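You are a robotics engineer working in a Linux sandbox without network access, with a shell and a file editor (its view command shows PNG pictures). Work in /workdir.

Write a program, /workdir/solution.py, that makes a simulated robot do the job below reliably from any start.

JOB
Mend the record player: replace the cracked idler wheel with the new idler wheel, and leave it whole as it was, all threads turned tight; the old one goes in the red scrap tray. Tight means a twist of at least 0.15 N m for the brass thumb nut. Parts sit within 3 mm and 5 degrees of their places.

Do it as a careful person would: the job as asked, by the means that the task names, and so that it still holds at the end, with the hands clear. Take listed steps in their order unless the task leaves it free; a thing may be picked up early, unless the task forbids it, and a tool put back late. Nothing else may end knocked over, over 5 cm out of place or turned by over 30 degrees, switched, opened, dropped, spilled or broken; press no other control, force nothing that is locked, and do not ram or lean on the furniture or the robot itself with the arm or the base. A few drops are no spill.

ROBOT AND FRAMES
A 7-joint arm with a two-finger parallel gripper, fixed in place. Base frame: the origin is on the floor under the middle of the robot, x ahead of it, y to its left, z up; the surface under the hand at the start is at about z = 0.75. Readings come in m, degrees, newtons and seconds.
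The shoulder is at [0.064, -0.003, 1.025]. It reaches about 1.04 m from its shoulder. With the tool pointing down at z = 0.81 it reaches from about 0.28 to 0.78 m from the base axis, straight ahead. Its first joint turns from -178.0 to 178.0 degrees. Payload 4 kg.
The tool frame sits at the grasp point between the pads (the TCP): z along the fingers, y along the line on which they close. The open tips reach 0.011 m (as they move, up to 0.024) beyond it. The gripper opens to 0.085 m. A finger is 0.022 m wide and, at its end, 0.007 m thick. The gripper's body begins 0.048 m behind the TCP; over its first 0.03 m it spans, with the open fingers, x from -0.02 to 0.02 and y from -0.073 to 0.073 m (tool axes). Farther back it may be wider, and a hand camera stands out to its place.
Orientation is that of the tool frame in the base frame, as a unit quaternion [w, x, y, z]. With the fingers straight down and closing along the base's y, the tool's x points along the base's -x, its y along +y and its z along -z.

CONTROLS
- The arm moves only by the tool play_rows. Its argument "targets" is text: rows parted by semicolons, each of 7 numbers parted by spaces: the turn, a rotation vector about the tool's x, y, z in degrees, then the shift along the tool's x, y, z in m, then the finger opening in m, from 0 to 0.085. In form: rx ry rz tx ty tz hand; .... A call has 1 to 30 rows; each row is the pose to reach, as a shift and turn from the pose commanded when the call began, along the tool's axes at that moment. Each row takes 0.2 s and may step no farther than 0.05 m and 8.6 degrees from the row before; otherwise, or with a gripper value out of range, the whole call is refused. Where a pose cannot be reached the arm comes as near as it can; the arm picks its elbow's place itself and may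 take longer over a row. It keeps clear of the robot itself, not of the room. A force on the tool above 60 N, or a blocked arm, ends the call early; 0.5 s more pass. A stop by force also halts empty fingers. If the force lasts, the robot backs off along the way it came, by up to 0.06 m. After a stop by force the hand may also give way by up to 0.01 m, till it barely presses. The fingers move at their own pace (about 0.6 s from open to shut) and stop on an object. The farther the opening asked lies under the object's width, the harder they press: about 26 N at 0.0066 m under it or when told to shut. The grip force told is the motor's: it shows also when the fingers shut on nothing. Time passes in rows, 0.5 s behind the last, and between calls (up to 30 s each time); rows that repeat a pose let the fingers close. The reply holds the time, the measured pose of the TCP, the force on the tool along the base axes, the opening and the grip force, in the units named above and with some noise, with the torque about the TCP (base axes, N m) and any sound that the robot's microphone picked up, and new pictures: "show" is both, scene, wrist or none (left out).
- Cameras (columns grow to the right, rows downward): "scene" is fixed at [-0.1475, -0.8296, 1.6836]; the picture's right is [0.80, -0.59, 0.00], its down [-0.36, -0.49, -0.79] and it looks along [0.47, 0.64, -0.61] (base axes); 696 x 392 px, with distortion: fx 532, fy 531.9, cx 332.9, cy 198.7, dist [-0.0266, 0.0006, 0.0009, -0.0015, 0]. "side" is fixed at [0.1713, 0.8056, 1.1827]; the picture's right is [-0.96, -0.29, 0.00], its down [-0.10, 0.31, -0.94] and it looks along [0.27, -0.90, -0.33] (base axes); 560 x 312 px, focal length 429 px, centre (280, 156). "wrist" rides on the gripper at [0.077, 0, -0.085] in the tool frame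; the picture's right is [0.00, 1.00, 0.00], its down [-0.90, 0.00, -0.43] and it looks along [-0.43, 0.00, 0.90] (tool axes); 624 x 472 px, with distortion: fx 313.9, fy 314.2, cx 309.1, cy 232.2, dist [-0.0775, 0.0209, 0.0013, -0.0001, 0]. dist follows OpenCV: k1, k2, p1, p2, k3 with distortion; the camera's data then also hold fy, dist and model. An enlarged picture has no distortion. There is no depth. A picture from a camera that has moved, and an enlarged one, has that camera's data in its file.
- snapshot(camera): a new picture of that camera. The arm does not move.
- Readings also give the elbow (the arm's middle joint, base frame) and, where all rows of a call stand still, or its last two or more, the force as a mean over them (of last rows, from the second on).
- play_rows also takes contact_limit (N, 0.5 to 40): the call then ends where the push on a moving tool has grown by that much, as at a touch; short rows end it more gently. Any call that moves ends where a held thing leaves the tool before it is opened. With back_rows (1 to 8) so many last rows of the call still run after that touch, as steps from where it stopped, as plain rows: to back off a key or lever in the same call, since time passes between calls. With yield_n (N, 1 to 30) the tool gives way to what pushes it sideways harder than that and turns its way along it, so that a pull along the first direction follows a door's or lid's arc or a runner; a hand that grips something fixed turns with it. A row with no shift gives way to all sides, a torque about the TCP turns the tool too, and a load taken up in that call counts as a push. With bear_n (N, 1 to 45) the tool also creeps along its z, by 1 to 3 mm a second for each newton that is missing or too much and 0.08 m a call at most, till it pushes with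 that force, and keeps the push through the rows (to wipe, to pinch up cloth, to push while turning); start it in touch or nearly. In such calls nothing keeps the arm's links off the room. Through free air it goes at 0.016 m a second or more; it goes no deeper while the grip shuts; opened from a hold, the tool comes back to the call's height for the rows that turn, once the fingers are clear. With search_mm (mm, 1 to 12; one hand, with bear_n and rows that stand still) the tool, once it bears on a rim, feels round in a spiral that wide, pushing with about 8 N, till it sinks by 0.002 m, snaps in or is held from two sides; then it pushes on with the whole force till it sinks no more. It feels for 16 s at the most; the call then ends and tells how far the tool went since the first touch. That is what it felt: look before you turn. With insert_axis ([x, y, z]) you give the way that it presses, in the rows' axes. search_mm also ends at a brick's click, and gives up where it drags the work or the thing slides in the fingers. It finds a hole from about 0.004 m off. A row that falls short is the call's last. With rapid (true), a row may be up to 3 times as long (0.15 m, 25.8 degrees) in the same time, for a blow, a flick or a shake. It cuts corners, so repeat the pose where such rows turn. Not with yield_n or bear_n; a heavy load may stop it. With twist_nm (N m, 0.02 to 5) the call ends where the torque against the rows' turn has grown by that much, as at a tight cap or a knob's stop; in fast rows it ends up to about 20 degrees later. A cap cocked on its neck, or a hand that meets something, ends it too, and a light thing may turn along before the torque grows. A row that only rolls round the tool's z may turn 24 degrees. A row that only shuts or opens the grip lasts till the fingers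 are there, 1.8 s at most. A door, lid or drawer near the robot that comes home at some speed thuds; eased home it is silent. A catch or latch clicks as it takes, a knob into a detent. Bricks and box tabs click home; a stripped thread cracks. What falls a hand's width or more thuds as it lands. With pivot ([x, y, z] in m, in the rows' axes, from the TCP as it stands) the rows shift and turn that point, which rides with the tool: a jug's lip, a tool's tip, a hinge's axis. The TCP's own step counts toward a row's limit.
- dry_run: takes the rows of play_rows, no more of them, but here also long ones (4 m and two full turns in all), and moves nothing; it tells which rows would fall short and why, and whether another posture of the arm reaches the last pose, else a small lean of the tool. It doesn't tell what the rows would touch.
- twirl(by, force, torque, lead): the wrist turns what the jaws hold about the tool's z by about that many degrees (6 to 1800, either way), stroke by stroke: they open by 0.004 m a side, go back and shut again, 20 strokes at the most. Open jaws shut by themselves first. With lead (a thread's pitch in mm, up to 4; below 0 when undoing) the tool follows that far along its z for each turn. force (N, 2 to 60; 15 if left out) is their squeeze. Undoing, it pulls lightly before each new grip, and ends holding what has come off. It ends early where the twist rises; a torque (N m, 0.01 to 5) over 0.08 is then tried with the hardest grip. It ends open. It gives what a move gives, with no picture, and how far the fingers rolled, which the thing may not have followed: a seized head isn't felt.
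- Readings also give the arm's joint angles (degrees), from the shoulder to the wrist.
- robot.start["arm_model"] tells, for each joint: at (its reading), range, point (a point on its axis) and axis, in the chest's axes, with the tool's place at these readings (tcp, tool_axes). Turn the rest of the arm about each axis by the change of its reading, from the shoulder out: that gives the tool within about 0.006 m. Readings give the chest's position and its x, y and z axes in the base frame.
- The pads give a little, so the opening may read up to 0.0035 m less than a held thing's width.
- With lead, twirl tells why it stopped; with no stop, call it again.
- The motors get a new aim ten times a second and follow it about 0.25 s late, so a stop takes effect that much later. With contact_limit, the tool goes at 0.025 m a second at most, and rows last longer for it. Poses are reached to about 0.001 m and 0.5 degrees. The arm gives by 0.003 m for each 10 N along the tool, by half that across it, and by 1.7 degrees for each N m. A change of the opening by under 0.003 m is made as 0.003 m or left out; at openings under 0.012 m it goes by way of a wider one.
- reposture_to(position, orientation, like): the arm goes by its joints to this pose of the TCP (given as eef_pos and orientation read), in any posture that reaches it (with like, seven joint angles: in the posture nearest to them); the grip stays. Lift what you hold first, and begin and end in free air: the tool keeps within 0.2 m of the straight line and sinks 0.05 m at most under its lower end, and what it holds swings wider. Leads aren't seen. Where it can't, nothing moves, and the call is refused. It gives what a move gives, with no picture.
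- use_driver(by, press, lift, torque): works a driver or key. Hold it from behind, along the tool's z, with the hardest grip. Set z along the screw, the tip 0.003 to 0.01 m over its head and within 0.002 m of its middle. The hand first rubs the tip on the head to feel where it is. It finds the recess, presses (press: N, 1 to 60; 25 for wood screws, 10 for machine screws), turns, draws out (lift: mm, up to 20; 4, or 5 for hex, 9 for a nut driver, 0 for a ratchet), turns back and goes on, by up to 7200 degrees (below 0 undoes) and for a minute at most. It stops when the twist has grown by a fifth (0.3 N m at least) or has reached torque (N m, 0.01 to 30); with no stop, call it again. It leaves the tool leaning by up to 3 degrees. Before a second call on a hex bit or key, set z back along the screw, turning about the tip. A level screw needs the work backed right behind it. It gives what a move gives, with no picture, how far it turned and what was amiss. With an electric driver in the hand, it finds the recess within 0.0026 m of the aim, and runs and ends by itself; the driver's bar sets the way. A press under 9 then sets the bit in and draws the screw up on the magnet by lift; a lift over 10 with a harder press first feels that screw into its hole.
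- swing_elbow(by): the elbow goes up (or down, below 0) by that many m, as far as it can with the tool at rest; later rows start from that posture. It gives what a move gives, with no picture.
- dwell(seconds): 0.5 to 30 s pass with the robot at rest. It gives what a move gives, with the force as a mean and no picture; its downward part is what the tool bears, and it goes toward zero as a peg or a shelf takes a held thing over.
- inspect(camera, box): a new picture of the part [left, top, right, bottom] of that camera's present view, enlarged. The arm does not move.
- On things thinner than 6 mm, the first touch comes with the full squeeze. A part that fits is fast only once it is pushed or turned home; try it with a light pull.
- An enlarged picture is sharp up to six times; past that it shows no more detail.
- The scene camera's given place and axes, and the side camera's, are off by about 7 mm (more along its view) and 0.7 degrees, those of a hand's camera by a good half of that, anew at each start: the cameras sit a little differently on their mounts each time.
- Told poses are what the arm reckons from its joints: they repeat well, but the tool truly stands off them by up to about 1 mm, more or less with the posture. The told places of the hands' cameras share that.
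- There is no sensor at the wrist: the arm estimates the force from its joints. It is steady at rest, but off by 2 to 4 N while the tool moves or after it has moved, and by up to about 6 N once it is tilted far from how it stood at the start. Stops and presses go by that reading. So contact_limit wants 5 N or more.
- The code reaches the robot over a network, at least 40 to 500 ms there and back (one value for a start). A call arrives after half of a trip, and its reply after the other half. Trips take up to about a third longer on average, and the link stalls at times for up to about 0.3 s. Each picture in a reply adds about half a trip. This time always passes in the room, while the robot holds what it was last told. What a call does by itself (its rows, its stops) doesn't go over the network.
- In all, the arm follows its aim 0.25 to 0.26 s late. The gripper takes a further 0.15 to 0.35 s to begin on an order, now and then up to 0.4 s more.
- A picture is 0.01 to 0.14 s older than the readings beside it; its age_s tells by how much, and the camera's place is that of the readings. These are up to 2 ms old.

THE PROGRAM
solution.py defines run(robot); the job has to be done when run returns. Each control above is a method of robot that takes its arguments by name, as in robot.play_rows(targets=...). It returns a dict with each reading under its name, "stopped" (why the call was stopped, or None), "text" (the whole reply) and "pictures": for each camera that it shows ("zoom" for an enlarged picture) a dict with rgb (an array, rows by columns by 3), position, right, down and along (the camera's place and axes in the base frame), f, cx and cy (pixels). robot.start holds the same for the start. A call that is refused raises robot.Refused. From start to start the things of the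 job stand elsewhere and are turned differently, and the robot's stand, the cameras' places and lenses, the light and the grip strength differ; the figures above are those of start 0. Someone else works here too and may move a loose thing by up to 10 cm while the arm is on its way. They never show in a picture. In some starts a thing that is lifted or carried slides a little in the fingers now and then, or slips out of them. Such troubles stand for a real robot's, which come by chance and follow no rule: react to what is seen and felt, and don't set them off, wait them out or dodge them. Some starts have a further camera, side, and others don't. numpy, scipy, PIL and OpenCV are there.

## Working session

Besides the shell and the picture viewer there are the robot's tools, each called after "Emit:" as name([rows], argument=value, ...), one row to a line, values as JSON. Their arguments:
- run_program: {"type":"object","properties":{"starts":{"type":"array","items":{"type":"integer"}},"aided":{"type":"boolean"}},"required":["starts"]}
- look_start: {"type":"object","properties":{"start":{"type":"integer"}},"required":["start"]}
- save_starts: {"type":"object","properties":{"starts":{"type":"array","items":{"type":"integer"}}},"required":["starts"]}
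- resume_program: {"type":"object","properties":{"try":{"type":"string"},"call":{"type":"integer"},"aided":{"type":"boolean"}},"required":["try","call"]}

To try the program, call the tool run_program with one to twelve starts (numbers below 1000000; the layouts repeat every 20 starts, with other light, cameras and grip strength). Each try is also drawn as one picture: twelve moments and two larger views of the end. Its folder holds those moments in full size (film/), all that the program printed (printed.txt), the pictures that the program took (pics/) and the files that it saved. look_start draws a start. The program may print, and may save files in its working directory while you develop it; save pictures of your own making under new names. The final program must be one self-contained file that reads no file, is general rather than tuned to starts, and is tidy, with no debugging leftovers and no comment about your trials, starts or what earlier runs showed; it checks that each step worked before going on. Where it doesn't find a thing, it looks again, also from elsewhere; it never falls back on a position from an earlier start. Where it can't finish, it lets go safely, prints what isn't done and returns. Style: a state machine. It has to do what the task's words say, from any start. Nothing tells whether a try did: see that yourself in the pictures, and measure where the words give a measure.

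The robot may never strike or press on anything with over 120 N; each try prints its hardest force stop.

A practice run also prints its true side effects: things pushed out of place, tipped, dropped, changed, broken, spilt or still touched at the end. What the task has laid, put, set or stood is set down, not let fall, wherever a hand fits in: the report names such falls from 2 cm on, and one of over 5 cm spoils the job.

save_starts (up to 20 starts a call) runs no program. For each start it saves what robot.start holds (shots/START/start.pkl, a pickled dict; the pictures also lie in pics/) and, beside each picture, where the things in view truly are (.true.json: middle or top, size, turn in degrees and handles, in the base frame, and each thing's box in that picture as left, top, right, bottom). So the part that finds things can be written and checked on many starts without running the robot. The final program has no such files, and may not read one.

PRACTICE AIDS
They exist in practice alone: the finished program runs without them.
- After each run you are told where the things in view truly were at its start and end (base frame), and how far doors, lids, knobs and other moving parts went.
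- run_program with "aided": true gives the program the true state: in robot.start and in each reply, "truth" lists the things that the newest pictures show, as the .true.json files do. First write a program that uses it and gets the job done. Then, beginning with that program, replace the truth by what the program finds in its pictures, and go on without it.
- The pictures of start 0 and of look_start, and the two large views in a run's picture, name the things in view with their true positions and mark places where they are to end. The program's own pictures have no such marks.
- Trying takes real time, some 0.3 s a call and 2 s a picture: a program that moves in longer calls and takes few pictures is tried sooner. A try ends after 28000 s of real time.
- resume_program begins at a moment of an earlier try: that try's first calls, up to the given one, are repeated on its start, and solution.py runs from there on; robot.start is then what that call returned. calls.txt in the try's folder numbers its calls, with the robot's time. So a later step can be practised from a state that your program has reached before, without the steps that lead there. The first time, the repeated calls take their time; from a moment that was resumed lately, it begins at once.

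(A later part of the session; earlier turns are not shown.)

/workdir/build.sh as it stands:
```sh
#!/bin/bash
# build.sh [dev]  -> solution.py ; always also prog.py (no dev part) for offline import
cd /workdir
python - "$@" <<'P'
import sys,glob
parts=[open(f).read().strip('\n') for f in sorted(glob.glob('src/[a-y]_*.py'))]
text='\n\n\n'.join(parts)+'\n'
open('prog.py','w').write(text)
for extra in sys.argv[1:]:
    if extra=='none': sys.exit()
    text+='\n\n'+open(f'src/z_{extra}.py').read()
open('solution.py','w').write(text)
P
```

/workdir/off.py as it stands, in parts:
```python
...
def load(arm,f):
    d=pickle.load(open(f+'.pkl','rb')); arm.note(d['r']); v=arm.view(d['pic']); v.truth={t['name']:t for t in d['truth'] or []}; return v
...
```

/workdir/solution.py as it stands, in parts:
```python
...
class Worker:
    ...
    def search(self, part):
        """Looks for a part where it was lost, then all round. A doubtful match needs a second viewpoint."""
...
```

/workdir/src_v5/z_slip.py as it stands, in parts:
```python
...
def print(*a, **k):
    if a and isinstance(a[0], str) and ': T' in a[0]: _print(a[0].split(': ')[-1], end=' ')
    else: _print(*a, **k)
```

```bash
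cd /workdir; ./build.sh; python - <<'P'
import ast,re,collections
src=open('solution.py').read(); t=ast.parse(src)
uses=collections.Counter(n.id for n in ast.walk(t) if isinstance(n,ast.Name) and isinstance(n.ctx,ast.Load))+collections.Counter(n.attr for n in ast.walk(t) if isinstance(n,ast.Attribute) and isinstance(n.ctx,ast.Load))
defs=[n.name for n in ast.walk(t) if isinstance(n,(ast.FunctionDef,ast.ClassDef))]+[x.id for n in t.body if isinstance(n,ast.Assign) for tg in n.targets for x in ast.walk(tg) if isinstance(x,ast.Name)]+[a.asname or a.name for n in t.body if isinstance(n,(ast.Import,ast.ImportFrom)) for a in n.names]+[n.attr for n in ast.walk(t) if isinstance(n,ast.Attribute) and isinstance(n.ctx,ast.Store)]
print('unused:',sorted({d for d in defs if not uses[d]}))
for f in ast.walk(t):
    if isinstance(f,ast.FunctionDef):
        st={n.id for n in ast.walk(f) if isinstance(n,ast.Name) and isinstance(n.ctx,ast.Store)}|{a.arg for a in f.args.args}
        ld={n.id for n in ast.walk(f) if isinstance(n,ast.Name) and isinstance(n.ctx,ast.Load)}
        if st-ld-{'_','self'}: print(f.name,st-ld)
print(len(src.split('\n')),'lines'); print([l for l in src.split('\n') if re.search(r'open\(|truth|pickle|debug|TODO',l)])
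P
sed -n '/^class Worker/,/def put_down/p' solution.py | sed -n '1,12p;75,150p'
```

```text
unused: ['__init__', '__matmul__', 'fit_cap', 'fit_new_wheel', 'fit_nut', 'fit_platter', 'remove_cap', 'remove_nut', 'remove_platter', 'scrap_old_wheel', 'survey', 'tighten_nut']
1511 lines
[]
class Worker:
    """Finds, takes, carries and fits parts, and checks each of these."""

    def __init__(self, arm, bench):
        self.arm, self.bench = arm, bench
        self.hold = None
        self.misses, self.lost_at = [], None

    def forget_troubles(self):
        self.misses, self.lost_at = [], None

    def travel(self, goal):
                match = self.sighting_near(part, match.pose)
            if match:
                self.bench.note(part, match.pose)
                return
        self.misses.clear()
        raise Setback(f'the {part.name} is nowhere to be seen')

    def search_tray(self):
        for point in self.lookouts(self.bench.tray.p):
            tray = find_tray(self.arm.look(), point, 0.3)
            if tray:
                self.bench.tray = tray
                return
        raise Setback('the scrap tray is nowhere to be seen')

    def track_player(self):
        """Corrects the player's pose from where the hand is; finds it anew if it has been moved."""
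        bench = self.bench
        match = bench.fit_player(self.arm.look())
        if match.support > 0.35:
            bench.move_player(Pose((*match.pose.p[:2], bench.player.p[2]), match.pose.R))
            return
        for _ in self.lookouts(bench.player.p):
            player = find_player(self.arm.look(), bench.landmarks(), bench.player.p, 0.15)
            if player:
                bench.move_player(player)
                break
        raise Setback('the player did not show where it had been')

    def visit_player(self):
        """Goes to see where the player stands."""
        self.travel(self.arm.facing(self.bench.on_player(SPINDLE, SPINDLE_TOP + 2 * HOVER).p, 0))
        self.track_player()

    def stance(self, part, frame, holds, rolls=ROLLS):
        """The tool's pose for one of these holds in a part's frame that leaves the fingers most room."""
        arm, options = self.arm, []
        liked = (0, 0, 50, -50, 90)[len(self.misses) % 5]
        for rank, hold in enumerate(holds):
            for roll in rolls:
                tool = Pose(frame.p, tip_over(frame.axis) @ turn(UP, arm.azimuth(frame.p) + roll)) @ hold
                merit = self.bench.room(tool, part) - 0.00003 * abs(roll - liked) - 0.0025 * rank / len(holds)
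                options.append((merit - (not arm.reaches(tool.shifted(2 * HOVER * UP))), tool))
        return arm.within_reach(max(options, key=lambda option: option[0])[1])

    def grip_along_axis(self, part, pose):
        frame = pose if pose.tilt > 3 else Pose(pose.p)
        holds = [usual_hold(part, lean).shifted((shift, 0, 0))
                 for shift in ((0.0, 0.006, -0.006) if self.misses else (0.0,))
                 for lean in range(part.lean, 25, 4)]
        return self.stance(part, frame, holds), frame.axis

    def grip_from_above(self, part, pose):
        """For a toppled part: with the camera at its top, and with a lean that helps to right it."""
        top = middle_of(part, pose) + (0.5 * part.height - 0.002 * np.sin(np.radians(pose.tilt))) * UP
        holds = [usual_hold(part, lean - pose.tilt / 9).shifted((shift, 0, 0))
                 for shift in np.roll((0.0, 0.004, 0.008, -0.005), -len(self.misses))
                 for lean in (0, 10, -8)]
        rolls = (-90, 90) if pose.tilt > 165 else [wrap(bearing(pose.axis) - self.arm.azimuth(pose.p))]
        return self.stance(part, Pose(top), holds, rolls), UP

    def approach(self, part):
        """The tool's poses over a part, clear of what stands near, and round it. Misses vary them."""
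        bench, pose = self.bench, self.bench.places[part]
        toppled = part is not PLATTER and pose.tilt > 15
        grip, way = (self.grip_from_above if toppled else self.grip_along_axis)(part, pose)
        if toppled and pose.tilt < 45 and (len(self.misses) % 3 == 2 or bench.room(grip, part) < 0):
            grip, way = self.grip_along_axis(part, pose)
        hovers = [grip.shifted(height * way) for height in HOVER + 0.01 * np.arange(6)]
        return next((hover for hover in hovers if bench.room(hover.shifted(-0.005 * UP), part) > 0.003),
                    hovers[-1]), grip

    def is_hemmed_in(self, part):
        return len(self.misses) > 1 or self.bench.room(self.approach(part)[1], part) < 0

    def look_at(self, part):
```

Emit:
run_program(starts=[1000,1001,1002,1003,1004,1005,1006,1007,1008,1009,1010,1011], aided=false)

```text
start 1000: the program ran to its end; ended at 704 s after 249 calls; force stops 0; side effects: none; picture: runs/038_start1000/film.png
truly, at the start (base frame, m): portable record player middle [0.388, -0.012, 0.815], turned -97.0 degrees; new idler wheel middle [0.59, 0.29, 0.771], turned 180.0 degrees; record platter middle [0.399, 0.032, 0.846], turned -97.0 degrees; brass thumb nut middle [0.399, 0.032, 0.873], turned -97.0 degrees; red scrap tray top [0.582, -0.27, 0.754], turned -109.0 degrees; red scrap tray middle [0.582, -0.27, 0.764], turned -109.0 degrees
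truly, at the end (base frame, m): portable record player middle [0.388, -0.011, 0.815], turned -97.0 degrees; new idler wheel middle [0.352, 0.003, 0.83], turned 152.0 degrees; record platter middle [0.398, 0.033, 0.846], turned -101.0 degrees; brass thumb nut middle [0.398, 0.033, 0.873], turned 61.0 degrees; cracked idler wheel middle [0.582, -0.27, 0.758], turned -125.0 degrees; red scrap tray top [0.582, -0.27, 0.754], turned -109.0 degrees; record player leaflet middle [0.762, 0.042, 0.883], turned -91.0 degrees
Could not take off the thumb nut: the thumb nut left the fingers
Could not put the platter back: the platter left the fingers
The record player is mended.

start 1001: the program ran to its end; ended at 642 s after 216 calls; force stops 0; side effects: none; picture: runs/038_start1001/film.png
truly, at the start (base frame, m): portable record player middle [0.388, -0.086, 0.815], turned -96.0 degrees; new idler wheel middle [0.583, 0.24, 0.771], turned 173.0 degrees; record platter middle [0.398, -0.042, 0.846], turned -96.0 degrees; brass thumb nut middle [0.398, -0.042, 0.873], turned -96.0 degrees; red scrap tray top [0.59, -0.27, 0.754], turned -90.0 degrees
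truly, at the end (base frame, m): portable record player middle [0.387, -0.086, 0.815], turned -96.0 degrees; new idler wheel middle [0.352, -0.072, 0.83], turned 135.0 degrees; record platter middle [0.397, -0.042, 0.846], turned -93.0 degrees; brass thumb nut middle [0.397, -0.041, 0.873], turned -164.0 degrees; cracked idler wheel middle [0.592, -0.271, 0.758], turned -109.0 degrees; red scrap tray top [0.59, -0.27, 0.754], turned -90.0 degrees; record player leaflet middle [0.76, -0.01, 0.883], turned -90.0 degrees; red scrap tray middle [0.59, -0.27, 0.764], turned -90.0 degrees
The record player is mended.

start 1002: the program ran to its end; ended at 669 s after 223 calls; force stops 0; side effects: none; picture: runs/038_start1002/film.png
truly, at the start (base frame, m): portable record player middle [0.272, 0.348, 0.815], turned -39.0 degrees; new idler wheel middle [0.237, 0.661, 0.771], turned -135.0 degrees; record platter middle [0.24, 0.381, 0.846], turned -39.0 degrees; brass thumb nut middle [0.24, 0.381, 0.873], turned -39.0 degrees; red scrap tray top [0.617, 0.258, 0.754], turned -47.0 degrees; red scrap tray middle [0.617, 0.258, 0.764], turned -47.0 degrees; record player leaflet middle [0.554, 0.603, 0.883], turned -47.0 degrees
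truly, at the end (base frame, m): portable record player middle [0.272, 0.348, 0.815], turned -39.0 degrees; new idler wheel middle [0.241, 0.326, 0.83], turned -150.0 degrees; record platter middle [0.24, 0.381, 0.846], turned -40.0 degrees; brass thumb nut middle [0.24, 0.381, 0.873], turned -161.0 degrees; cracked idler wheel middle [0.618, 0.258, 0.758], turned -76.0 degrees; red scrap tray top [0.617, 0.258, 0.754], turned -47.0 degrees; spares board middle [0.238, 0.66, 0.762], turned -45.0 degrees; record player leaflet middle [0.554, 0.603, 0.883], turned -47.0 degrees
The record player is mended.

start 1003: the program ran to its end; ended at 695 s after 238 calls; force stops 0; side effects: none; picture: runs/038_start1003/film.png
truly, at the start (base frame, m): portable record player middle [0.377, 0.442, 0.815], turned -41.0 degrees; new idler wheel middle [0.286, 0.717, 0.771], turned -134.0 degrees; record platter middle [0.347, 0.476, 0.846], turned -41.0 degrees; brass thumb nut middle [0.347, 0.476, 0.873], turned -41.0 degrees; red scrap tray top [0.618, 0.296, 0.754], turned -52.0 degrees
truly, at the end (base frame, m): portable record player middle [0.377, 0.442, 0.815], turned -41.0 degrees; new idler wheel middle [0.346, 0.421, 0.83], turned -156.0 degrees; record platter middle [0.346, 0.476, 0.846], turned -45.0 degrees; brass thumb nut middle [0.346, 0.476, 0.873], turned 128.0 degrees; cracked idler wheel middle [0.62, 0.296, 0.758], turned -69.0 degrees; red scrap tray top [0.618, 0.296, 0.754], turned -52.0 degrees; record player leaflet middle [0.597, 0.625, 0.883], turned -47.0 degrees; spares board middle [0.286, 0.717, 0.762], turned -44.0 degrees
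Could not take off the platter: the platter left the fingers
The record player is mended.

start 1004: the program ran to its end; ended at 732 s after 222 calls; force stops 0; side effects: none; picture: runs/038_start1004/film.png
truly, at the start (base frame, m): portable record player middle [0.472, 0.327, 0.815], turned -37.0 degrees; new idler wheel middle [0.349, 0.543, 0.771], turned -132.0 degrees; record platter middle [0.439, 0.359, 0.846], turned -37.0 degrees; brass thumb nut middle [0.439, 0.359, 0.873], turned -37.0 degrees; red scrap tray top [0.714, 0.134, 0.754], turned -45.0 degrees; spares board middle [0.349, 0.543, 0.762], turned -42.0 degrees; record player leaflet middle [0.65, 0.495, 0.883], turned -45.0 degrees
truly, at the end (base frame, m): portable record player middle [0.472, 0.327, 0.815], turned -37.0 degrees; new idler wheel middle [0.442, 0.304, 0.83], turned -155.0 degrees; record platter middle [0.44, 0.358, 0.846], turned -32.0 degrees; brass thumb nut middle [0.439, 0.358, 0.873], turned 153.0 degrees; cracked idler wheel middle [0.715, 0.135, 0.758], turned -65.0 degrees; red scrap tray top [0.714, 0.134, 0.754], turned -45.0 degrees; record player leaflet middle [0.65, 0.495, 0.883], turned -45.0 degrees; spares board middle [0.349, 0.543, 0.762], turned -42.0 degrees
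The record player is mended.

start 1005: the program ran to its end; ended at 638 s after 220 calls; force stops 0; side effects: none; picture: runs/038_start1005/film.png
truly, at the start (base frame, m): portable record player middle [0.485, -0.067, 0.815], turned -85.0 degrees; new idler wheel middle [0.589, 0.2, 0.771], turned 175.0 degrees; record platter middle [0.486, -0.022, 0.846], turned -85.0 degrees; brass thumb nut middle [0.486, -0.022, 0.873], turned -85.0 degrees; red scrap tray top [0.591, -0.364, 0.754], turned -95.0 degrees; spares board middle [0.589, 0.2, 0.762], turned -95.0 degrees
truly, at the end (base frame, m): portable record player middle [0.485, -0.067, 0.815], turned -85.0 degrees; new idler wheel middle [0.447, -0.061, 0.83], turned 145.0 degrees; record platter middle [0.486, -0.022, 0.846], turned -84.0 degrees; brass thumb nut middle [0.486, -0.022, 0.873], turned 141.0 degrees; cracked idler wheel middle [0.591, -0.364, 0.758], turned -110.0 degrees; red scrap tray top [0.591, -0.364, 0.754], turned -95.0 degrees; record player leaflet middle [0.76, -0.06, 0.883], turned -90.0 degrees; spares board middle [0.589, 0.199, 0.762], turned -95.0 degrees
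The record player is mended.

start 1006: the program ran to its end; ended at 678 s after 217 calls; force stops 0; side effects: none; picture: runs/038_start1006/film.png
truly, at the start (base frame, m): portable record player middle [0.368, 0.339, 0.815], turned -45.0 degrees; new idler wheel middle [0.302, 0.674, 0.771], turned -130.0 degrees; record platter middle [0.34, 0.374, 0.846], turned -45.0 degrees; brass thumb nut middle [0.34, 0.374, 0.873], turned -45.0 degrees; red scrap tray top [0.682, 0.254, 0.754], turned -34.0 degrees
truly, at the end (base frame, m): portable record player middle [0.368, 0.339, 0.815], turned -45.0 degrees; new idler wheel middle [0.335, 0.32, 0.83], turned -151.0 degrees; record platter middle [0.34, 0.374, 0.846], turned -45.0 degrees; brass thumb nut middle [0.34, 0.374, 0.873], turned 166.0 degrees; cracked idler wheel middle [0.683, 0.254, 0.758], turned -72.0 degrees; red scrap tray top [0.683, 0.255, 0.754], turned -34.0 degrees; record player leaflet middle [0.599, 0.62, 0.883], turned -45.0 degrees; spares board middle [0.302, 0.674, 0.762], turned -40.0 degrees
The record player is mended.

start 1007: the program ran to its end; ended at 703 s after 216 calls; force stops 0; side effects: none; picture: runs/038_start1007/film.png
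truly, at the start (base frame, m): portable record player middle [0.328, 0.304, 0.815], turned -39.0 degrees; new idler wheel middle [0.283, 0.622, 0.771], turned -135.0 degrees; record platter middle [0.296, 0.336, 0.846], turned -39.0 degrees; brass thumb nut middle [0.296, 0.336, 0.873], turned -39.0 degrees; red scrap tray top [0.641, 0.197, 0.754], turned -41.0 degrees
truly, at the end (base frame, m): portable record player middle [0.328, 0.304, 0.815], turned -39.0 degrees; new idler wheel middle [0.297, 0.282, 0.83], turned -156.0 degrees; record platter middle [0.296, 0.337, 0.846], turned -38.0 degrees; brass thumb nut middle [0.296, 0.336, 0.873], turned -156.0 degrees; cracked idler wheel middle [0.641, 0.196, 0.758], turned -70.0 degrees; red scrap tray top [0.641, 0.197, 0.754], turned -41.0 degrees; spares board middle [0.283, 0.622, 0.762], turned -45.0 degrees; record player leaflet middle [0.56, 0.598, 0.883], turned -48.0 degrees
The record player is mended.

start 1008: the program ran to its end; ended at 694 s after 219 calls; force stops 0; side effects: none; picture: runs/038_start1008/film.png
truly, at the start (base frame, m): portable record player middle [0.437, -0.058, 0.815], turned -99.0 degrees; new idler wheel middle [0.588, 0.203, 0.771], turned -177.0 degrees; record platter middle [0.449, -0.015, 0.846], turned -99.0 degrees; brass thumb nut middle [0.449, -0.015, 0.873], turned -99.0 degrees; red scrap tray top [0.547, -0.338, 0.754], turned -96.0 degrees; spares board middle [0.588, 0.203, 0.762], turned -87.0 degrees
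truly, at the end (base frame, m): portable record player middle [0.437, -0.058, 0.815], turned -99.0 degrees; new idler wheel middle [0.402, -0.043, 0.83], turned 155.0 degrees; record platter middle [0.449, -0.014, 0.846], turned -100.0 degrees; brass thumb nut middle [0.449, -0.014, 0.873], turned 138.0 degrees; cracked idler wheel middle [0.547, -0.338, 0.758], turned -127.0 degrees; red scrap tray top [0.547, -0.338, 0.754], turned -96.0 degrees; record player leaflet middle [0.76, -0.06, 0.883], turned -90.0 degrees; spares board middle [0.589, 0.203, 0.762], turned -87.0 degrees
The record player is mended.

start 1009: the program ran to its end; ended at 657 s after 221 calls; force stops 0; side effects: none; picture: runs/038_start1009/film.png
truly, at the start (base frame, m): portable record player middle [0.474, -0.078, 0.815], turned -84.0 degrees; new idler wheel middle [0.59, 0.19, 0.771], turned 180.0 degrees; record platter middle [0.475, -0.033, 0.846], turned -84.0 degrees; brass thumb nut middle [0.475, -0.033, 0.873], turned -84.0 degrees; red scrap tray top [0.576, -0.328, 0.754], turned -94.0 degrees; red scrap tray middle [0.576, -0.328, 0.764], turned -94.0 degrees
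truly, at the end (base frame, m): portable record player middle [0.474, -0.078, 0.815], turned -84.0 degrees; new idler wheel middle [0.436, -0.072, 0.83], turned 150.0 degrees; record platter middle [0.475, -0.033, 0.846], turned -83.0 degrees; brass thumb nut middle [0.475, -0.033, 0.873], turned 151.0 degrees; cracked idler wheel middle [0.578, -0.328, 0.758], turned -107.0 degrees; red scrap tray top [0.577, -0.328, 0.754], turned -94.0 degrees; record player leaflet middle [0.769, -0.085, 0.883], turned -89.0 degrees; spares board middle [0.59, 0.19, 0.762], turned -90.0 degrees; red scrap tray middle [0.577, -0.328, 0.764], turned -94.0 degrees
The record player is mended.

start 1010: the program ran to its end; ended at 673 s after 219 calls; force stops 0; side effects: none; picture: runs/038_start1010/film.png
truly, at the start (base frame, m): portable record player middle [0.527, -0.086, 0.815], turned -87.0 degrees; new idler wheel middle [0.596, 0.154, 0.771], turned 175.0 degrees; record platter middle [0.53, -0.041, 0.846], turned -87.0 degrees; brass thumb nut middle [0.53, -0.041, 0.873], turned -87.0 degrees; red scrap tray top [0.578, -0.398, 0.754], turned -91.0 degrees; spares board middle [0.596, 0.154, 0.762], turned -95.0 degrees
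truly, at the end (base frame, m): portable record player middle [0.527, -0.086, 0.815], turned -87.0 degrees; new idler wheel middle [0.49, -0.078, 0.83], turned 148.0 degrees; record platter middle [0.53, -0.041, 0.846], turned -86.0 degrees; brass thumb nut middle [0.53, -0.041, 0.873], turned 138.0 degrees; cracked idler wheel middle [0.579, -0.399, 0.758], turned -115.0 degrees; red scrap tray top [0.578, -0.399, 0.754], turned -91.0 degrees; record player leaflet middle [0.767, -0.159, 0.883], turned -90.0 degrees; spares board middle [0.596, 0.154, 0.762], turned -95.0 degrees
The record player is mended.

start 1011: the program ran to its end; ended at 643 s after 218 calls; force stops 0; side effects: none; picture: runs/038_start1011/film.png
truly, at the start (base frame, m): portable record player middle [0.47, -0.019, 0.815], turned -81.0 degrees; new idler wheel middle [0.607, 0.261, 0.771], turned 179.0 degrees; record platter middle [0.468, 0.026, 0.846], turned -81.0 degrees; brass thumb nut middle [0.468, 0.026, 0.873], turned -81.0 degrees; red scrap tray top [0.59, -0.27, 0.754], turned -90.0 degrees; red scrap tray middle [0.59, -0.27, 0.764], turned -90.0 degrees; record player leaflet middle [0.757, -0.02, 0.883], turned -90.0 degrees
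truly, at the end (base frame, m): portable record player middle [0.47, -0.019, 0.815], turned -81.0 degrees; new idler wheel middle [0.432, -0.015, 0.83], turned 151.0 degrees; record platter middle [0.468, 0.026, 0.846], turned -82.0 degrees; brass thumb nut middle [0.468, 0.026, 0.873], turned 157.0 degrees; cracked idler wheel middle [0.593, -0.269, 0.758], turned -106.0 degrees; red scrap tray top [0.59, -0.27, 0.754], turned -90.0 degrees; record player leaflet middle [0.757, -0.02, 0.883], turned -90.0 degrees; spares board middle [0.607, 0.262, 0.762], turned -91.0 degrees; red scrap tray middle [0.59, -0.27, 0.764], turned -90.0 degrees
The record player is mended.
```

```bash
cd /workdir; cp solution.py solution_038.py; ls runs/038_start1000 runs/038_start1000/film; grep -n -i "twirl\|bear" runs/038_start1000/calls.txt | cut -c1-330; tail -4 runs/038_start1000/calls.txt | cut -c1-250; grep -h -m3 "torque as" runs/030_start21[23]/log.txt | cut -c100-520
```

```text
runs/038_start1000:
calls.txt
film
film.png
pics
printed.txt
solution.py

runs/038_start1000/film:
00_0s.png
01_19s.png
02_31s.png
03_50s.png
04_130s.png
05_202s.png
06_298s.png
07_332s.png
08_389s.png
09_456s.png
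10_571s.png
11_704s.png
34:34 115.2 s twirl
44:44 191.9 s twirl
54:54 266.8 s twirl
222:222 570.9 s twirl
232:232 650.7 s twirl
242:242 693.8 s twirl
246 701.1 s play_rows
247 701.2 s snapshot
248 701.4 s inspect
249 703.5 s play_rows
3} [427.6 52.1 892.3] F [0.4, -0.2, -0.6] g 0.0392 0.1 q [37, 23, 39, 115, -19, 48, -35] the twist at the wrist rose to the torque asked for ['fingers rolled: 268.0', 'strokes: 4']
3} [413.0 50.9 893.2] F [-0.8, 1.8, -0.5] g 0.0383 0.0 q [35, 20, 35, 118, -16, 47, -25] the twist at the wrist rose to the torque asked for ['fingers rolled: 269.0', 'strokes: 4']
```

View /workdir/runs/038_start1000/film.png

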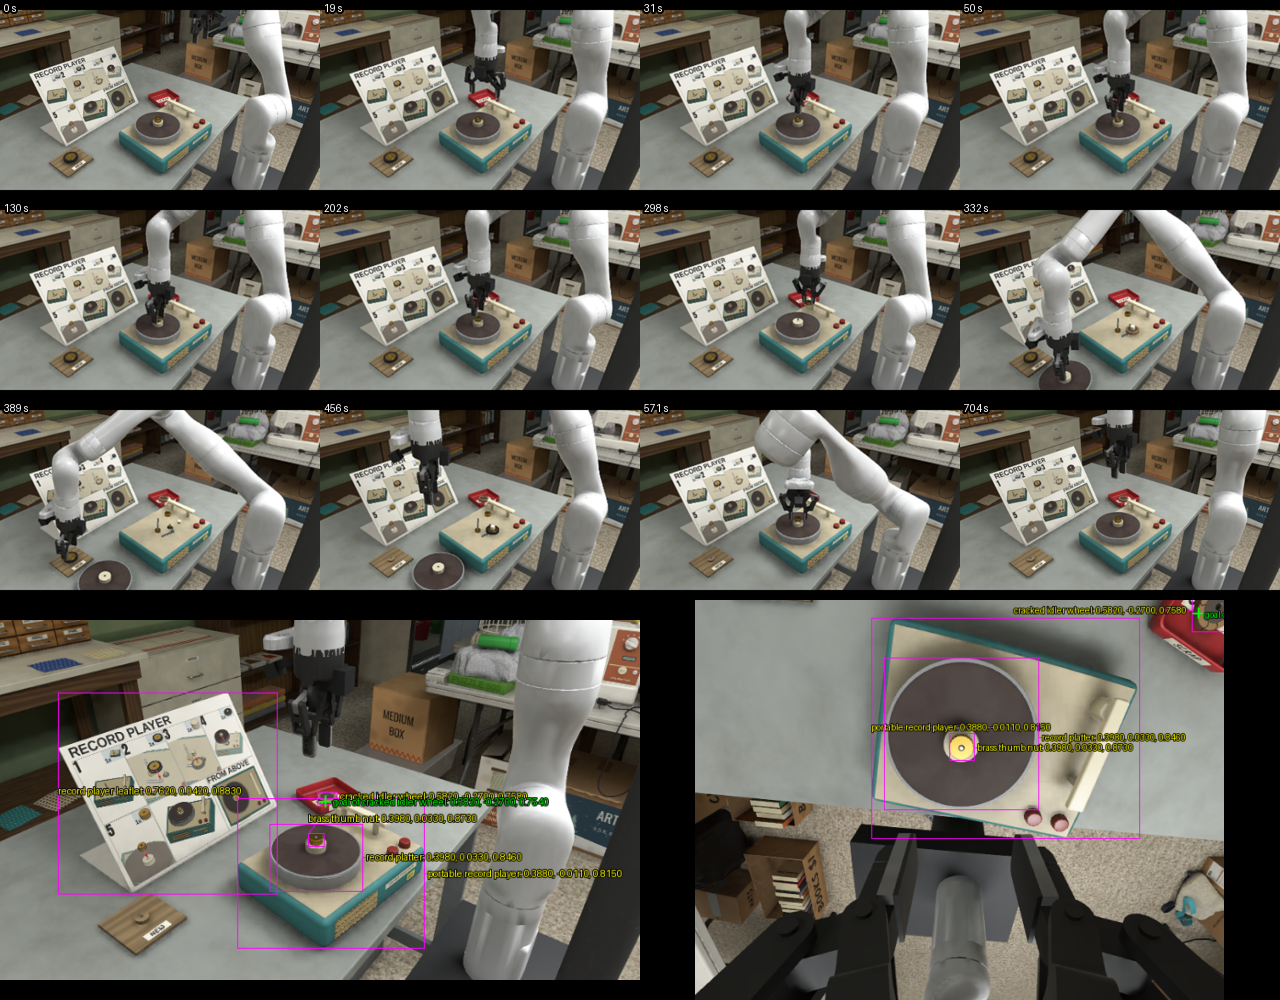

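```bash
cd /workdir && cmp solution.py solution_038.py && echo same && ls runs | grep 038 && ls runs/038_start1000 && cat runs/038_start1000/printed.txt | head -50 && tail -30 runs/038_start1000/calls.txt | cut -c1-260
```

```text
same
038_start1000
038_start1001
038_start1002
038_start1003
038_start1004
038_start1005
038_start1006
038_start1007
038_start1008
038_start1009
038_start1010
038_start1011
calls.txt
film
film.png
pics
printed.txt
solution.py
Could not take off the thumb nut: the thumb nut left the fingers
Could not put the platter back: the platter left the fingers
The record player is mended.
220 501.9 s play_rows
221 503.6 s play_rows
222 570.9 s twirl
223 571.9 s play_rows
224 572.8 s swing_elbow
225 578.0 s play_rows
226 581.0 s play_rows
227 582.0 s play_rows
228 582.2 s snapshot
229 582.4 s inspect
230 583.7 s play_rows
231 585.3 s play_rows
232 650.7 s twirl
233 651.7 s play_rows
234 652.6 s swing_elbow
235 657.8 s play_rows
236 661.0 s play_rows
237 662.0 s play_rows
238 662.1 s snapshot
239 662.3 s inspect
240 663.6 s play_rows
241 665.3 s play_rows
242 693.8 s twirl
243 694.8 s play_rows
244 696.6 s swing_elbow
245 700.0 s play_rows
246 701.1 s play_rows
247 701.2 s snapshot
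248 701.4 s inspect
249 703.5 s play_rows
```

```bash
cd /workdir && cat src/f_job.py
```

```text
# ---------------------------------------------------------------------------------------------
# The state machine
# ---------------------------------------------------------------------------------------------

class State(Enum):
    FIND_PLAYER = 'find the record player'
    CALIBRATE = 'calibrate the hand camera'
    SURVEY = 'find the new wheel, the scrap tray and room for the platter'
    REMOVE_NUT = 'take off the thumb nut'
    REMOVE_PLATTER = 'take off the platter'
    REMOVE_CAP = 'take off the keeper cap'
    SCRAP_OLD_WHEEL = 'put the cracked wheel in the scrap tray'
    FIT_NEW_WHEEL = 'fit the new wheel'
    FIT_CAP = 'press the keeper cap on'
    FIT_PLATTER = 'put the platter back'
    FIT_NUT = 'put the thumb nut on the spindle'
    TIGHTEN_NUT = 'turn the thumb nut tight'
    DONE = 'done'


# After a setback a state is tried again, but for these, which go back.
FALLBACKS = {State.CALIBRATE: State.FIND_PLAYER, State.TIGHTEN_NUT: State.FIT_NUT}
MAX_SETBACKS = 6


class Repair:
    """Each state is a method that checks its own result and returns the next state."""

    def __init__(self, robot):
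        self.robot = robot
        self.arm, self.bench = Arm(robot), Bench()
        self.worker = Worker(self.arm, self.bench)

    def run(self):
        state, setbacks = State.FIND_PLAYER, Counter()
        while state is not State.DONE and setbacks[state] < MAX_SETBACKS:
            following = self.attempt(state.value, getattr(self, state.name.lower()))
            if not following:
                setbacks[state] += 1
                self.attempt('draw back', self.recover, setbacks[state] % 2 == 0)
                following = FALLBACKS.get(state, state) if setbacks[state] < MAX_SETBACKS else state
            state = following
        self.attempt('let go', self.empty_the_hand)
        self.attempt('raise the hand', self.arm.rise_to, ROUGH_TABLE + LOOKOUT_HEIGHT)
        left = list(State)[list(State).index(state):-1]
        print('Not done: ' + '; '.join(s.value for s in left) if left else 'The record player is mended.')

    @staticmethod
    def attempt(aim, action, *arguments):
        """The action's result, or None after a setback, a refused call or any other trouble."""
        try:
            return action(*arguments)
        except Exception as trouble:
            print(f'Could not {aim}: {trouble}')
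            return None

    def recover(self, regrip):
        """Draws the hand up; a part that is still held may be put down to be gripped anew."""
        arm = self.arm
        if not arm.held and arm.opening < 0.03:
            arm.set_opening(0.03)
        arm.rise_to(arm.pose.p[2] + 0.03)
        if arm.held and regrip:
            self.worker.put_down()
            self.worker.visit_player()

    def empty_the_hand(self):
        """Puts a held part down on a free spot or, failing that, on whatever is under it."""
        if self.arm.held:
            self.attempt('reach a free spot', self.worker.put_down)
        if self.arm.held:
            self.arm.feel((self.bench.table - self.arm.pose.p[2]) * UP)
            self.worker.let_go()

    def find_player(self):
        arm, bench = self.arm, self.bench
        deck, height = (ROUGH_TABLE + DECK_HEIGHT) * UP, ROUGH_TABLE + 0.37
        arm.opening = FULL_OPENING
        arm.rise_to(height)
        points = [0.5 * level_ray(angle) for angle in (20, 60, -20, 100, -60)]
        for camera in [name for name in ('side', 'scene') if name in self.robot.start['pictures']]:
            picture = self.robot.snapshot(camera=camera)['pictures'][camera]
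            player = find_player(View(picture, told_camera(picture)), PLATTER_RINGS, deck, 0.8)
            if player:
                points.insert(0, player.p)
        for point in points:
            arm.reposture(arm.within_reach(arm.facing((*point[:2], height), 0)))
            view = arm.look()
            bench.player = find_player(view, PLATTER_RINGS, (*point[:2], deck[2]), 0.3)
            if bench.player:
                arm.balance *= TABLE_GREY / table_colour(view, bench.player)
                return State.CALIBRATE
        raise Setback('no camera shows it')

    def calibrate(self):
        """Pictures of the platter from several sides fix the camera's mount, a touch its height."""
        arm, bench = self.arm, self.bench
        spindle = bench.on_player(SPINDLE, SPINDLE_TOP).p
        across = level_ray(arm.azimuth(spindle) + 90)
        views = []
        for side, height, roll in ((0, 0.20, 0), (0.04, 0.08, 75), (-0.04, 0.08, -75), (0, 0.05, 0)):
            arm.move(arm.facing(spindle + side * across + height * UP, roll))
            views.append(arm.look())
        mount, platter, error = calibrate(views, arm.mount, bench.seat(PLATTER))
        if error > 0.0004:
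            raise Setback('the pictures of the platter disagree')
        spindle = platter.p + (SPINDLE_TOP - PLATTER_TOP) * UP
        arm.set_opening(0.0)
        arm.move(arm.facing(spindle + (tip_reach(0.0) + 0.015) * UP, 0))
        if not arm.feel(-0.03 * UP):
            raise Setback('the spindle was not felt')
        correction = arm.pose.p[2] - tip_reach(0.0) - spindle[2]
        arm.shift(0.02 * UP)
        arm.mount = mount.shifted(-correction * UP)
        origin = spindle + (correction - SPINDLE_TOP) * UP
        views[0].camera = views[0].tool @ arm.mount
        bench.player = player_frame(views[0], origin).pose
        bench.places = {part: bench.seat(part) for part in (OLD_WHEEL, CAP, PLATTER, NUT)}
        return State.SURVEY

    def survey(self):
        arm, bench = self.arm, self.bench
        step = 0.004
        grid = level_grid(bench.on_player(BODY_MIDDLE, -DECK_HEIGHT).p, 0.55, step)
        out = np.linalg.norm((grid - arm.shoulder)[..., :2], axis=2)
        bare = np.zeros(out.shape, bool)
        for point in self.worker.lookouts():
            view = arm.look()
            bench.tray = bench.tray or find_tray(view, point, 0.3)
            match = NEW_WHEEL not in bench.places and self.worker.pick_out(view, NEW_WHEEL, point, 0.25)
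            if match and match.support >= SURE:
                bench.note(NEW_WHEEL, match.pose)
            bare |= bare_table(view, grid)
            room = step * cv2.distanceTransform(bare.astype(np.uint8), cv2.DIST_L2, 5)
            spots = grid[(room > PLATTER.radius + 0.02) & (out > 0.3) & (out < 0.66)]
            if len(spots) and bench.tray and NEW_WHEEL in bench.places:
                nearest = min(spots, key=lambda spot: apart(spot, bench.player.p))
                bench.platter_rest = Pose(nearest + PLATTER.height * UP)
                return State.REMOVE_NUT
        raise Setback('not all of them show')

    def remove_nut(self):
        self.worker.set_aside(NUT)
        return State.REMOVE_PLATTER

    def remove_platter(self):
        self.worker.set_aside(PLATTER)
        return State.REMOVE_CAP

    def remove_cap(self):
        self.worker.set_aside(CAP)
        return State.SCRAP_OLD_WHEEL

    def scrap_old_wheel(self):
        """A wheel that has slipped into the tray is laid down anew, unless the walls hem it in."""
        bench, worker = self.bench, self.worker

        def watch_tray():
            if not tray_is_at(self.arm.look(), bench.tray):
                worker.search_tray()
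                raise Setback('the tray did not show where it had been')

        if not self.arm.held and OLD_WHEEL not in bench.places:
            worker.search(OLD_WHEEL)
        if not (bench.in_tray(OLD_WHEEL) and worker.is_hemmed_in(OLD_WHEEL)):
            worker.take(OLD_WHEEL)
            worker.set_down(lambda: bench.tray.shifted(OLD_WHEEL.height * UP), watch_tray)
        worker.search_tray()
        if not bench.in_tray(OLD_WHEEL):
            raise Setback('it does not lie in the tray')
        worker.forget_troubles()
        return State.FIT_NEW_WHEEL

    def fit_new_wheel(self):
        self.worker.slide_on(NEW_WHEEL)
        self.worker.leave_seated()
        return State.FIT_CAP

    def fit_cap(self):
        self.worker.slide_on(CAP, short=0.002)
        for push in CAP_PUSHES:
            self.arm.press(push)
            if any(sound in self.arm.sounds for sound in ('snap', 'click')):
                self.worker.leave_seated()
                return State.FIT_PLATTER
        raise Setback('it has not snapped home')

    def fit_platter(self):
        self.worker.slide_on(PLATTER)
        self.worker.leave_seated()
        return State.FIT_NUT

    def fit_nut(self):
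        self.worker.slide_on(NUT, short=THREAD_LENGTH)
        self.worker.let_go()
        return State.TIGHTEN_NUT

    def tighten_nut(self):
        bench, worker = self.bench, self.worker
        for _ in range(MAX_TWIRLS):
            worker.straddle(NUT)
            if bench.height_on_pin(NUT) is None:
                raise Setback('it is not on the spindle')
            if 'torque' in worker.turn_nut(1, force=15, torque=TIGHTENING_TWIST):
                worker.hover_over(NUT)
                if bench.is_seated(NUT):
                    return State.DONE
                break
        raise Setback('it has not come down on the platter')


def run(robot):
    Repair(robot).run()
```

```bash
cd /workdir && ls runs/038_start1001/pics | tr '\n' ' '; echo; sed -n 120,260p runs/038_start1001/calls.txt | awk '{printf "%s:%s ", $1,$4}'; echo; cat build.sh; ls src; grep -n "def turn_nut" -A32 solution.py; grep -n "def straddle" -A25 solution.py; grep -n "def leave_seated" -A22 solution.py
```

```text
000_scene.json 000_scene.png 000_side.json 000_side.png 000_wrist.json 000_wrist.png 002_side.json 002_side.png 003_scene.json 003_scene.png 006_wrist.json 006_wrist.png 008_wrist.json 008_wrist.png 010_wrist.json 010_wrist.png 014_wrist.json 014_wrist.png 016_wrist.json 016_wrist.png 027_wrist.json 027_wrist.png 028_zoom.json 028_zoom.png 031_wrist.json 031_wrist.png 035_wrist.json 035_wrist.png 036_zoom.json 036_zoom.png 047_wrist.json 047_wrist.png 048_zoom.json 048_zoom.png 060_wrist.json 060_wrist.png 061_zoom.json 061_zoom.png 071_zoom.json 071_zoom.png 077_zoom.json 077_zoom.png 080_wrist.json 080_wrist.png 081_zoom.json 081_zoom.png 089_zoom.json 089_zoom.png 094_zoom.json 094_zoom.png 098_wrist.json 098_wrist.png 099_zoom.json 099_zoom.png 106_zoom.json 106_zoom.png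 111_zoom.json 111_zoom.png 115_wrist.json 115_wrist.png 116_zoom.json 116_zoom.png 124_wrist.json 124_wrist.png 125_zoom.json 125_zoom.png 131_zoom.json 131_zoom.png 134_wrist.json 134_wrist.png 137_zoom.json 137_zoom.png 146_wrist.json 146_wrist.png 147_zoom.json 147_zoom.png 152_zoom.json 152_zoom.png 155_zoom.json 155_zoom.png 163_wrist.json 163_wrist.png 164_zoom.json 164_zoom.png 171_zoom.json 171_zoom.png 174_zoom.json 174_zoom.png 183_zoom.json 183_zoom.png 188_zoom.json 188_zoom.png 192_zoom.json 192_zoom.png 199_wrist.json 199_wrist.png 200_zoom.json 200_zoom.png 206_wrist.json 206_wrist.png 207_zoom.json 207_zoom.png 217_wrist.json 217_wrist.png 218_zoom.json 218_zoom.png 228_wrist.json 228_wrist.png 229_zoom.json 229_zoom.png 238_wrist.json 238_wrist.png 239_zoom.json 239_zoom.png 
120:inspect 121:play_rows 122:play_rows 123:play_rows 124:play_rows 125:play_rows 126:play_rows 127:play_rows 128:snapshot 129:inspect 130:play_rows 131:play_rows 132:play_rows 133:play_rows 134:inspect 135:play_rows 136:play_rows 137:inspect 138:play_rows 139:play_rows 140:play_rows 141:play_rows 142:play_rows 143:play_rows 144:snapshot 145:inspect 146:play_rows 147:play_rows 148:play_rows 149:play_rows 150:play_rows 151:play_rows 152:inspect 153:play_rows 154:play_rows 155:inspect 156:play_rows 157:play_rows 158:play_rows 159:play_rows 160:play_rows 161:play_rows 162:play_rows 163:inspect 164:play_rows 165:play_rows 166:play_rows 167:play_rows 168:inspect 169:play_rows 170:play_rows 171:inspect 172:play_rows 173:play_rows 174:play_rows 175:play_rows 176:play_rows 177:play_rows 178:snapshot 179:inspect 180:play_rows 181:play_rows 182:play_rows 183:play_rows 184:play_rows 185:snapshot 186:inspect 187:play_rows 188:play_rows 189:twirl 190:play_rows 191:swing_elbow 192:play_rows 193:play_rows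 194:play_rows 195:snapshot 196:inspect 197:play_rows 198:play_rows 199:twirl 200:play_rows 201:swing_elbow 202:play_rows 203:play_rows 204:play_rows 205:snapshot 206:inspect 207:play_rows 208:play_rows 209:twirl 210:play_rows 211:swing_elbow 212:play_rows 213:play_rows 214:snapshot 215:inspect 216:play_rows 
#!/bin/bash
# build.sh [dev]  -> solution.py ; always also prog.py (no dev part) for offline import
cd /workdir
python - "$@" <<'P'
import sys,glob
parts=[open(f).read().strip('\n') for f in sorted(glob.glob('src/[a-y]_*.py'))]
text='\n\n\n'.join(parts)+'\n'
open('prog.py','w').write(text)
for extra in sys.argv[1:]:
    if extra=='none': sys.exit()
    text+='\n\n'+open(f'src/z_{extra}.py').read()
open('solution.py','w').write(text)
P
a_model.py
b_vision.py
c_arm.py
d_bench.py
e_worker.py
f_job.py
z_dev.py
z_drop.py
z_exp.py
z_multi.py
z_res.py
z_slip.py
1186:    def turn_nut(self, direction, **options):
1187-        """Turns the straddled nut some way, and withdraws unless it has come off in the fingers."""
1188-        arm = self.arm
1189-        stopped = arm.twirl(by=1800 * direction, lead=1000 * THREAD_PITCH * direction, **options)
1190-        if direction < 0 and arm.grips(NUT):
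1191-            self.bench.places[NUT] = arm.pose @ usual_hold(NUT, 0).inverse()
1192-            self.lift(NUT)
1193-        else:
1194-            arm.shift(HOVER * UP)
1195-        arm.raise_elbow()
1196-        return stopped
1197-
1198-    def take(self, part):
1199-        """Ends with the part held clear of its place; the nut is unscrewed if it is on the spindle."""
1200-        arm = self.arm
1201-        for _ in range(MAX_TWIRLS):
1202-            if arm.held is part and abs(lean_of(self.hold)) < USABLE_LEAN:
1203-                return
1204-            if arm.held is part:
1205-                self.put_down()
1206-            self.straddle(part)
1207-            height = self.bench.height_on_pin(NUT) if part is NUT else None
1208-            if height is None or height > THREAD_LENGTH - THREAD_PITCH:
1209-                self.close_on(part)
1210-                if height is None or arm.comes_away():
1211-                    self.lift(part)
1212-                    continue
1213-            self.turn_nut(-1, force=25)
1214-        raise Setback(f'the {part.name} has not come off')
1215-
1216-    def held_pose(self):
1217-        return self.arm.pose @ self.hold.inverse()
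1218-
1144:    def straddle(self, part):
1145-        """Lowers the open fingers round a part."""
1146-        self.hover_over(part)
1147-        arm, (hover, grip) = self.arm, self.approach(part)
1148-        arm.move(hover)
1149-        arm.feel(grip.p - arm.pose.p)
1150-        if np.linalg.norm(arm.pose.p - grip.p) > 0.003:
1151-            self.misses.append(grip.p)
1152-            raise Setback(f'the fingers met something beside the {part.name}')
1153-
1154-    def close_on(self, part):
1155-        self.arm.set_opening(0.0)
1156-        if not self.arm.grips(part):
1157-            self.misses.append(self.arm.pose.p)
1158-            self.arm.set_opening(part.opening)
1159-            raise Setback(f'the fingers did not close on the {part.name}')
1160-
1161-    def lift(self, part):
1162-        """Draws a gripped part off its pin or its support."""
1163-        bench, arm = self.bench, self.arm
1164-        height = bench.height_on_pin(part)
1165-        pose = bench.places.pop(part)
1166-        x = unit(np.cross(pose.axis, arm.pose.R[:, 1]))
1167-        self.hold = Pose(pose.p, np.c_[x, np.cross(pose.axis, x), pose.axis]).inverse() @ arm.pose
1168-        arm.held, arm.opening, arm.sounds = part, 0.0, ''
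1169-        self.forget_troubles()
1291:    def leave_seated(self):
1292-        part = self.arm.held
1293-        self.let_go()
1294-        if not (self.look_at(part) and self.bench.is_seated(part)):
1295-            raise Setback(f'the {part.name} does not sit in its place')
1296-
1297-
1298-# ---------------------------------------------------------------------------------------------
1299-# The state machine
1300-# ---------------------------------------------------------------------------------------------
1301-
1302-class State(Enum):
1303-    FIND_PLAYER = 'find the record player'
1304-    CALIBRATE = 'calibrate the hand camera'
1305-    SURVEY = 'find the new wheel, the scrap tray and room for the platter'
1306-    REMOVE_NUT = 'take off the thumb nut'
1307-    REMOVE_PLATTER = 'take off the platter'
1308-    REMOVE_CAP = 'take off the keeper cap'
1309-    SCRAP_OLD_WHEEL = 'put the cracked wheel in the scrap tray'
1310-    FIT_NEW_WHEEL = 'fit the new wheel'
1311-    FIT_CAP = 'press the keeper cap on'
1312-    FIT_PLATTER = 'put the platter back'
1313-    FIT_NUT = 'put the thumb nut on the spindle'
```

```bash
cd /workdir && cat runs/038_start1001/pics/183_zoom.json; python - <<'P'
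import json,glob,numpy as np,os
for f in sorted(glob.glob('runs/038_start1001/pics/*_zoom.json')):
    d=json.load(open(f))
    p=np.array(d['position']);a=np.array(d['along']);r=np.array(d['right']);dn=np.array(d['down'])
    from PIL import Image
    w,h=Image.open(f[:-5]+'.png').size
    ray=a+r*(w/2-d['cx'])/d['f']+dn*(h/2-d['cy'])/d['f']
    t=(0.835-p[2])/ray[2]
    print(os.path.basename(f),w,h,np.round(p+t*ray,3),round(d['f']))
P
```

```text
{"position": [0.476, -0.0516, 1.03], "right": [-0.1182, -0.993, -0.0065], "down": [-0.8969, 0.104, 0.4299], "along": [-0.4262, 0.0566, -0.9029], "f": 290.7, "cx": 308.9, "cy": 232.9, "age_s": 0.121}028_zoom.json 624 471 [0.592 0.238 0.835] 1771
036_zoom.json 624 471 [ 0.38  -0.036  0.835] 1277
048_zoom.json 624 471 [ 0.381 -0.035  0.835] 1288
061_zoom.json 624 471 [ 0.38  -0.035  0.835] 1286
071_zoom.json 624 471 [ 0.434 -0.145  0.835] 1161
077_zoom.json 624 471 [ 0.437 -0.158  0.835] 1286
081_zoom.json 624 471 [ 0.396 -0.038  0.835] 364
089_zoom.json 624 471 [0.433 0.21  0.835] 291
094_zoom.json 624 471 [0.441 0.22  0.835] 365
099_zoom.json 624 471 [ 0.353 -0.069  0.835] 1583
106_zoom.json 624 471 [ 0.359 -0.131  0.835] 1444
111_zoom.json 624 471 [ 0.372 -0.138  0.835] 1569
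116_zoom.json 624 471 [ 0.358 -0.071  0.835] 895
125_zoom.json 624 471 [ 0.602 -0.275  0.835] 778
131_zoom.json 624 471 [ 0.623 -0.285  0.835] 899
137_zoom.json 624 471 [0.611 0.252 0.835] 891
147_zoom.json 624 471 [ 0.34  -0.065  0.835] 775
152_zoom.json 624 471 [ 0.359 -0.07   0.835] 899
155_zoom.json 624 471 [ 0.373 -0.138  0.835] 1565
164_zoom.json 624 471 [ 0.333 -0.064  0.835] 1462
171_zoom.json 624 471 [ 0.353 -0.069  0.835] 1567
174_zoom.json 624 471 [0.441 0.22  0.835] 363
183_zoom.json 624 471 [ 0.382 -0.041  0.835] 291
188_zoom.json 624 471 [ 0.397 -0.038  0.835] 373
192_zoom.json 624 471 [ 0.437 -0.159  0.835] 1286
200_zoom.json 624 471 [ 0.351 -0.031  0.835] 1155
207_zoom.json 624 471 [ 0.377 -0.035  0.835] 1277
218_zoom.json 624 471 [ 0.377 -0.034  0.835] 1286
229_zoom.json 624 471 [ 0.379 -0.035  0.835] 1286
239_zoom.json 624 471 [ 0.38  -0.035  0.835] 1277
```

```bash
cd /workdir && python - <<'P'
import json,glob,numpy as np,os
from PIL import Image, ImageDraw
tiles=[]
for run in sorted(glob.glob('runs/038_*')):
    z=[(f,json.load(open(f))) for f in sorted(glob.glob(run+'/pics/*_zoom.json'))]
    caps=[(f,d) for f,d in z if 1500<d['f']<1650 and d['position'][2]>0.94]
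    print(run,[(os.path.basename(f)[:3],round(d['f']),d['position'][2]) for f,d in caps])
    pair=Image.new('RGB',(400,200))
    for i,(f,d) in enumerate((caps[0],caps[-1])):
        im=Image.open(f[:-5]+'.png').convert('RGB');w,h=im.size
        im=im.crop((w//2-235,h//2-235,w//2+235,h//2+235)).resize((200,200),Image.LANCZOS)
        ImageDraw.Draw(im).text((3,3),run[-4:]+(' before' if i==0 else ' after'),fill=(255,255,0))
        pair.paste(im,(200*i,0))
    tiles.append(pair)
sheet=Image.new('RGB',(3*406,4*204),'white')
for i,t in enumerate(tiles): sheet.paste(t,((i%3)*406,(i//3)*204))
sheet.save('/tmp/caps038.png')
P
```

```text
runs/038_start1000 []Traceback (most recent call last):
  File "<stdin>", line 9, in <module>
IndexError: list index out of range
```

View /tmp/caps038.png

```text
The path /tmp/caps038.png does not exist. Please provide a valid path.
```

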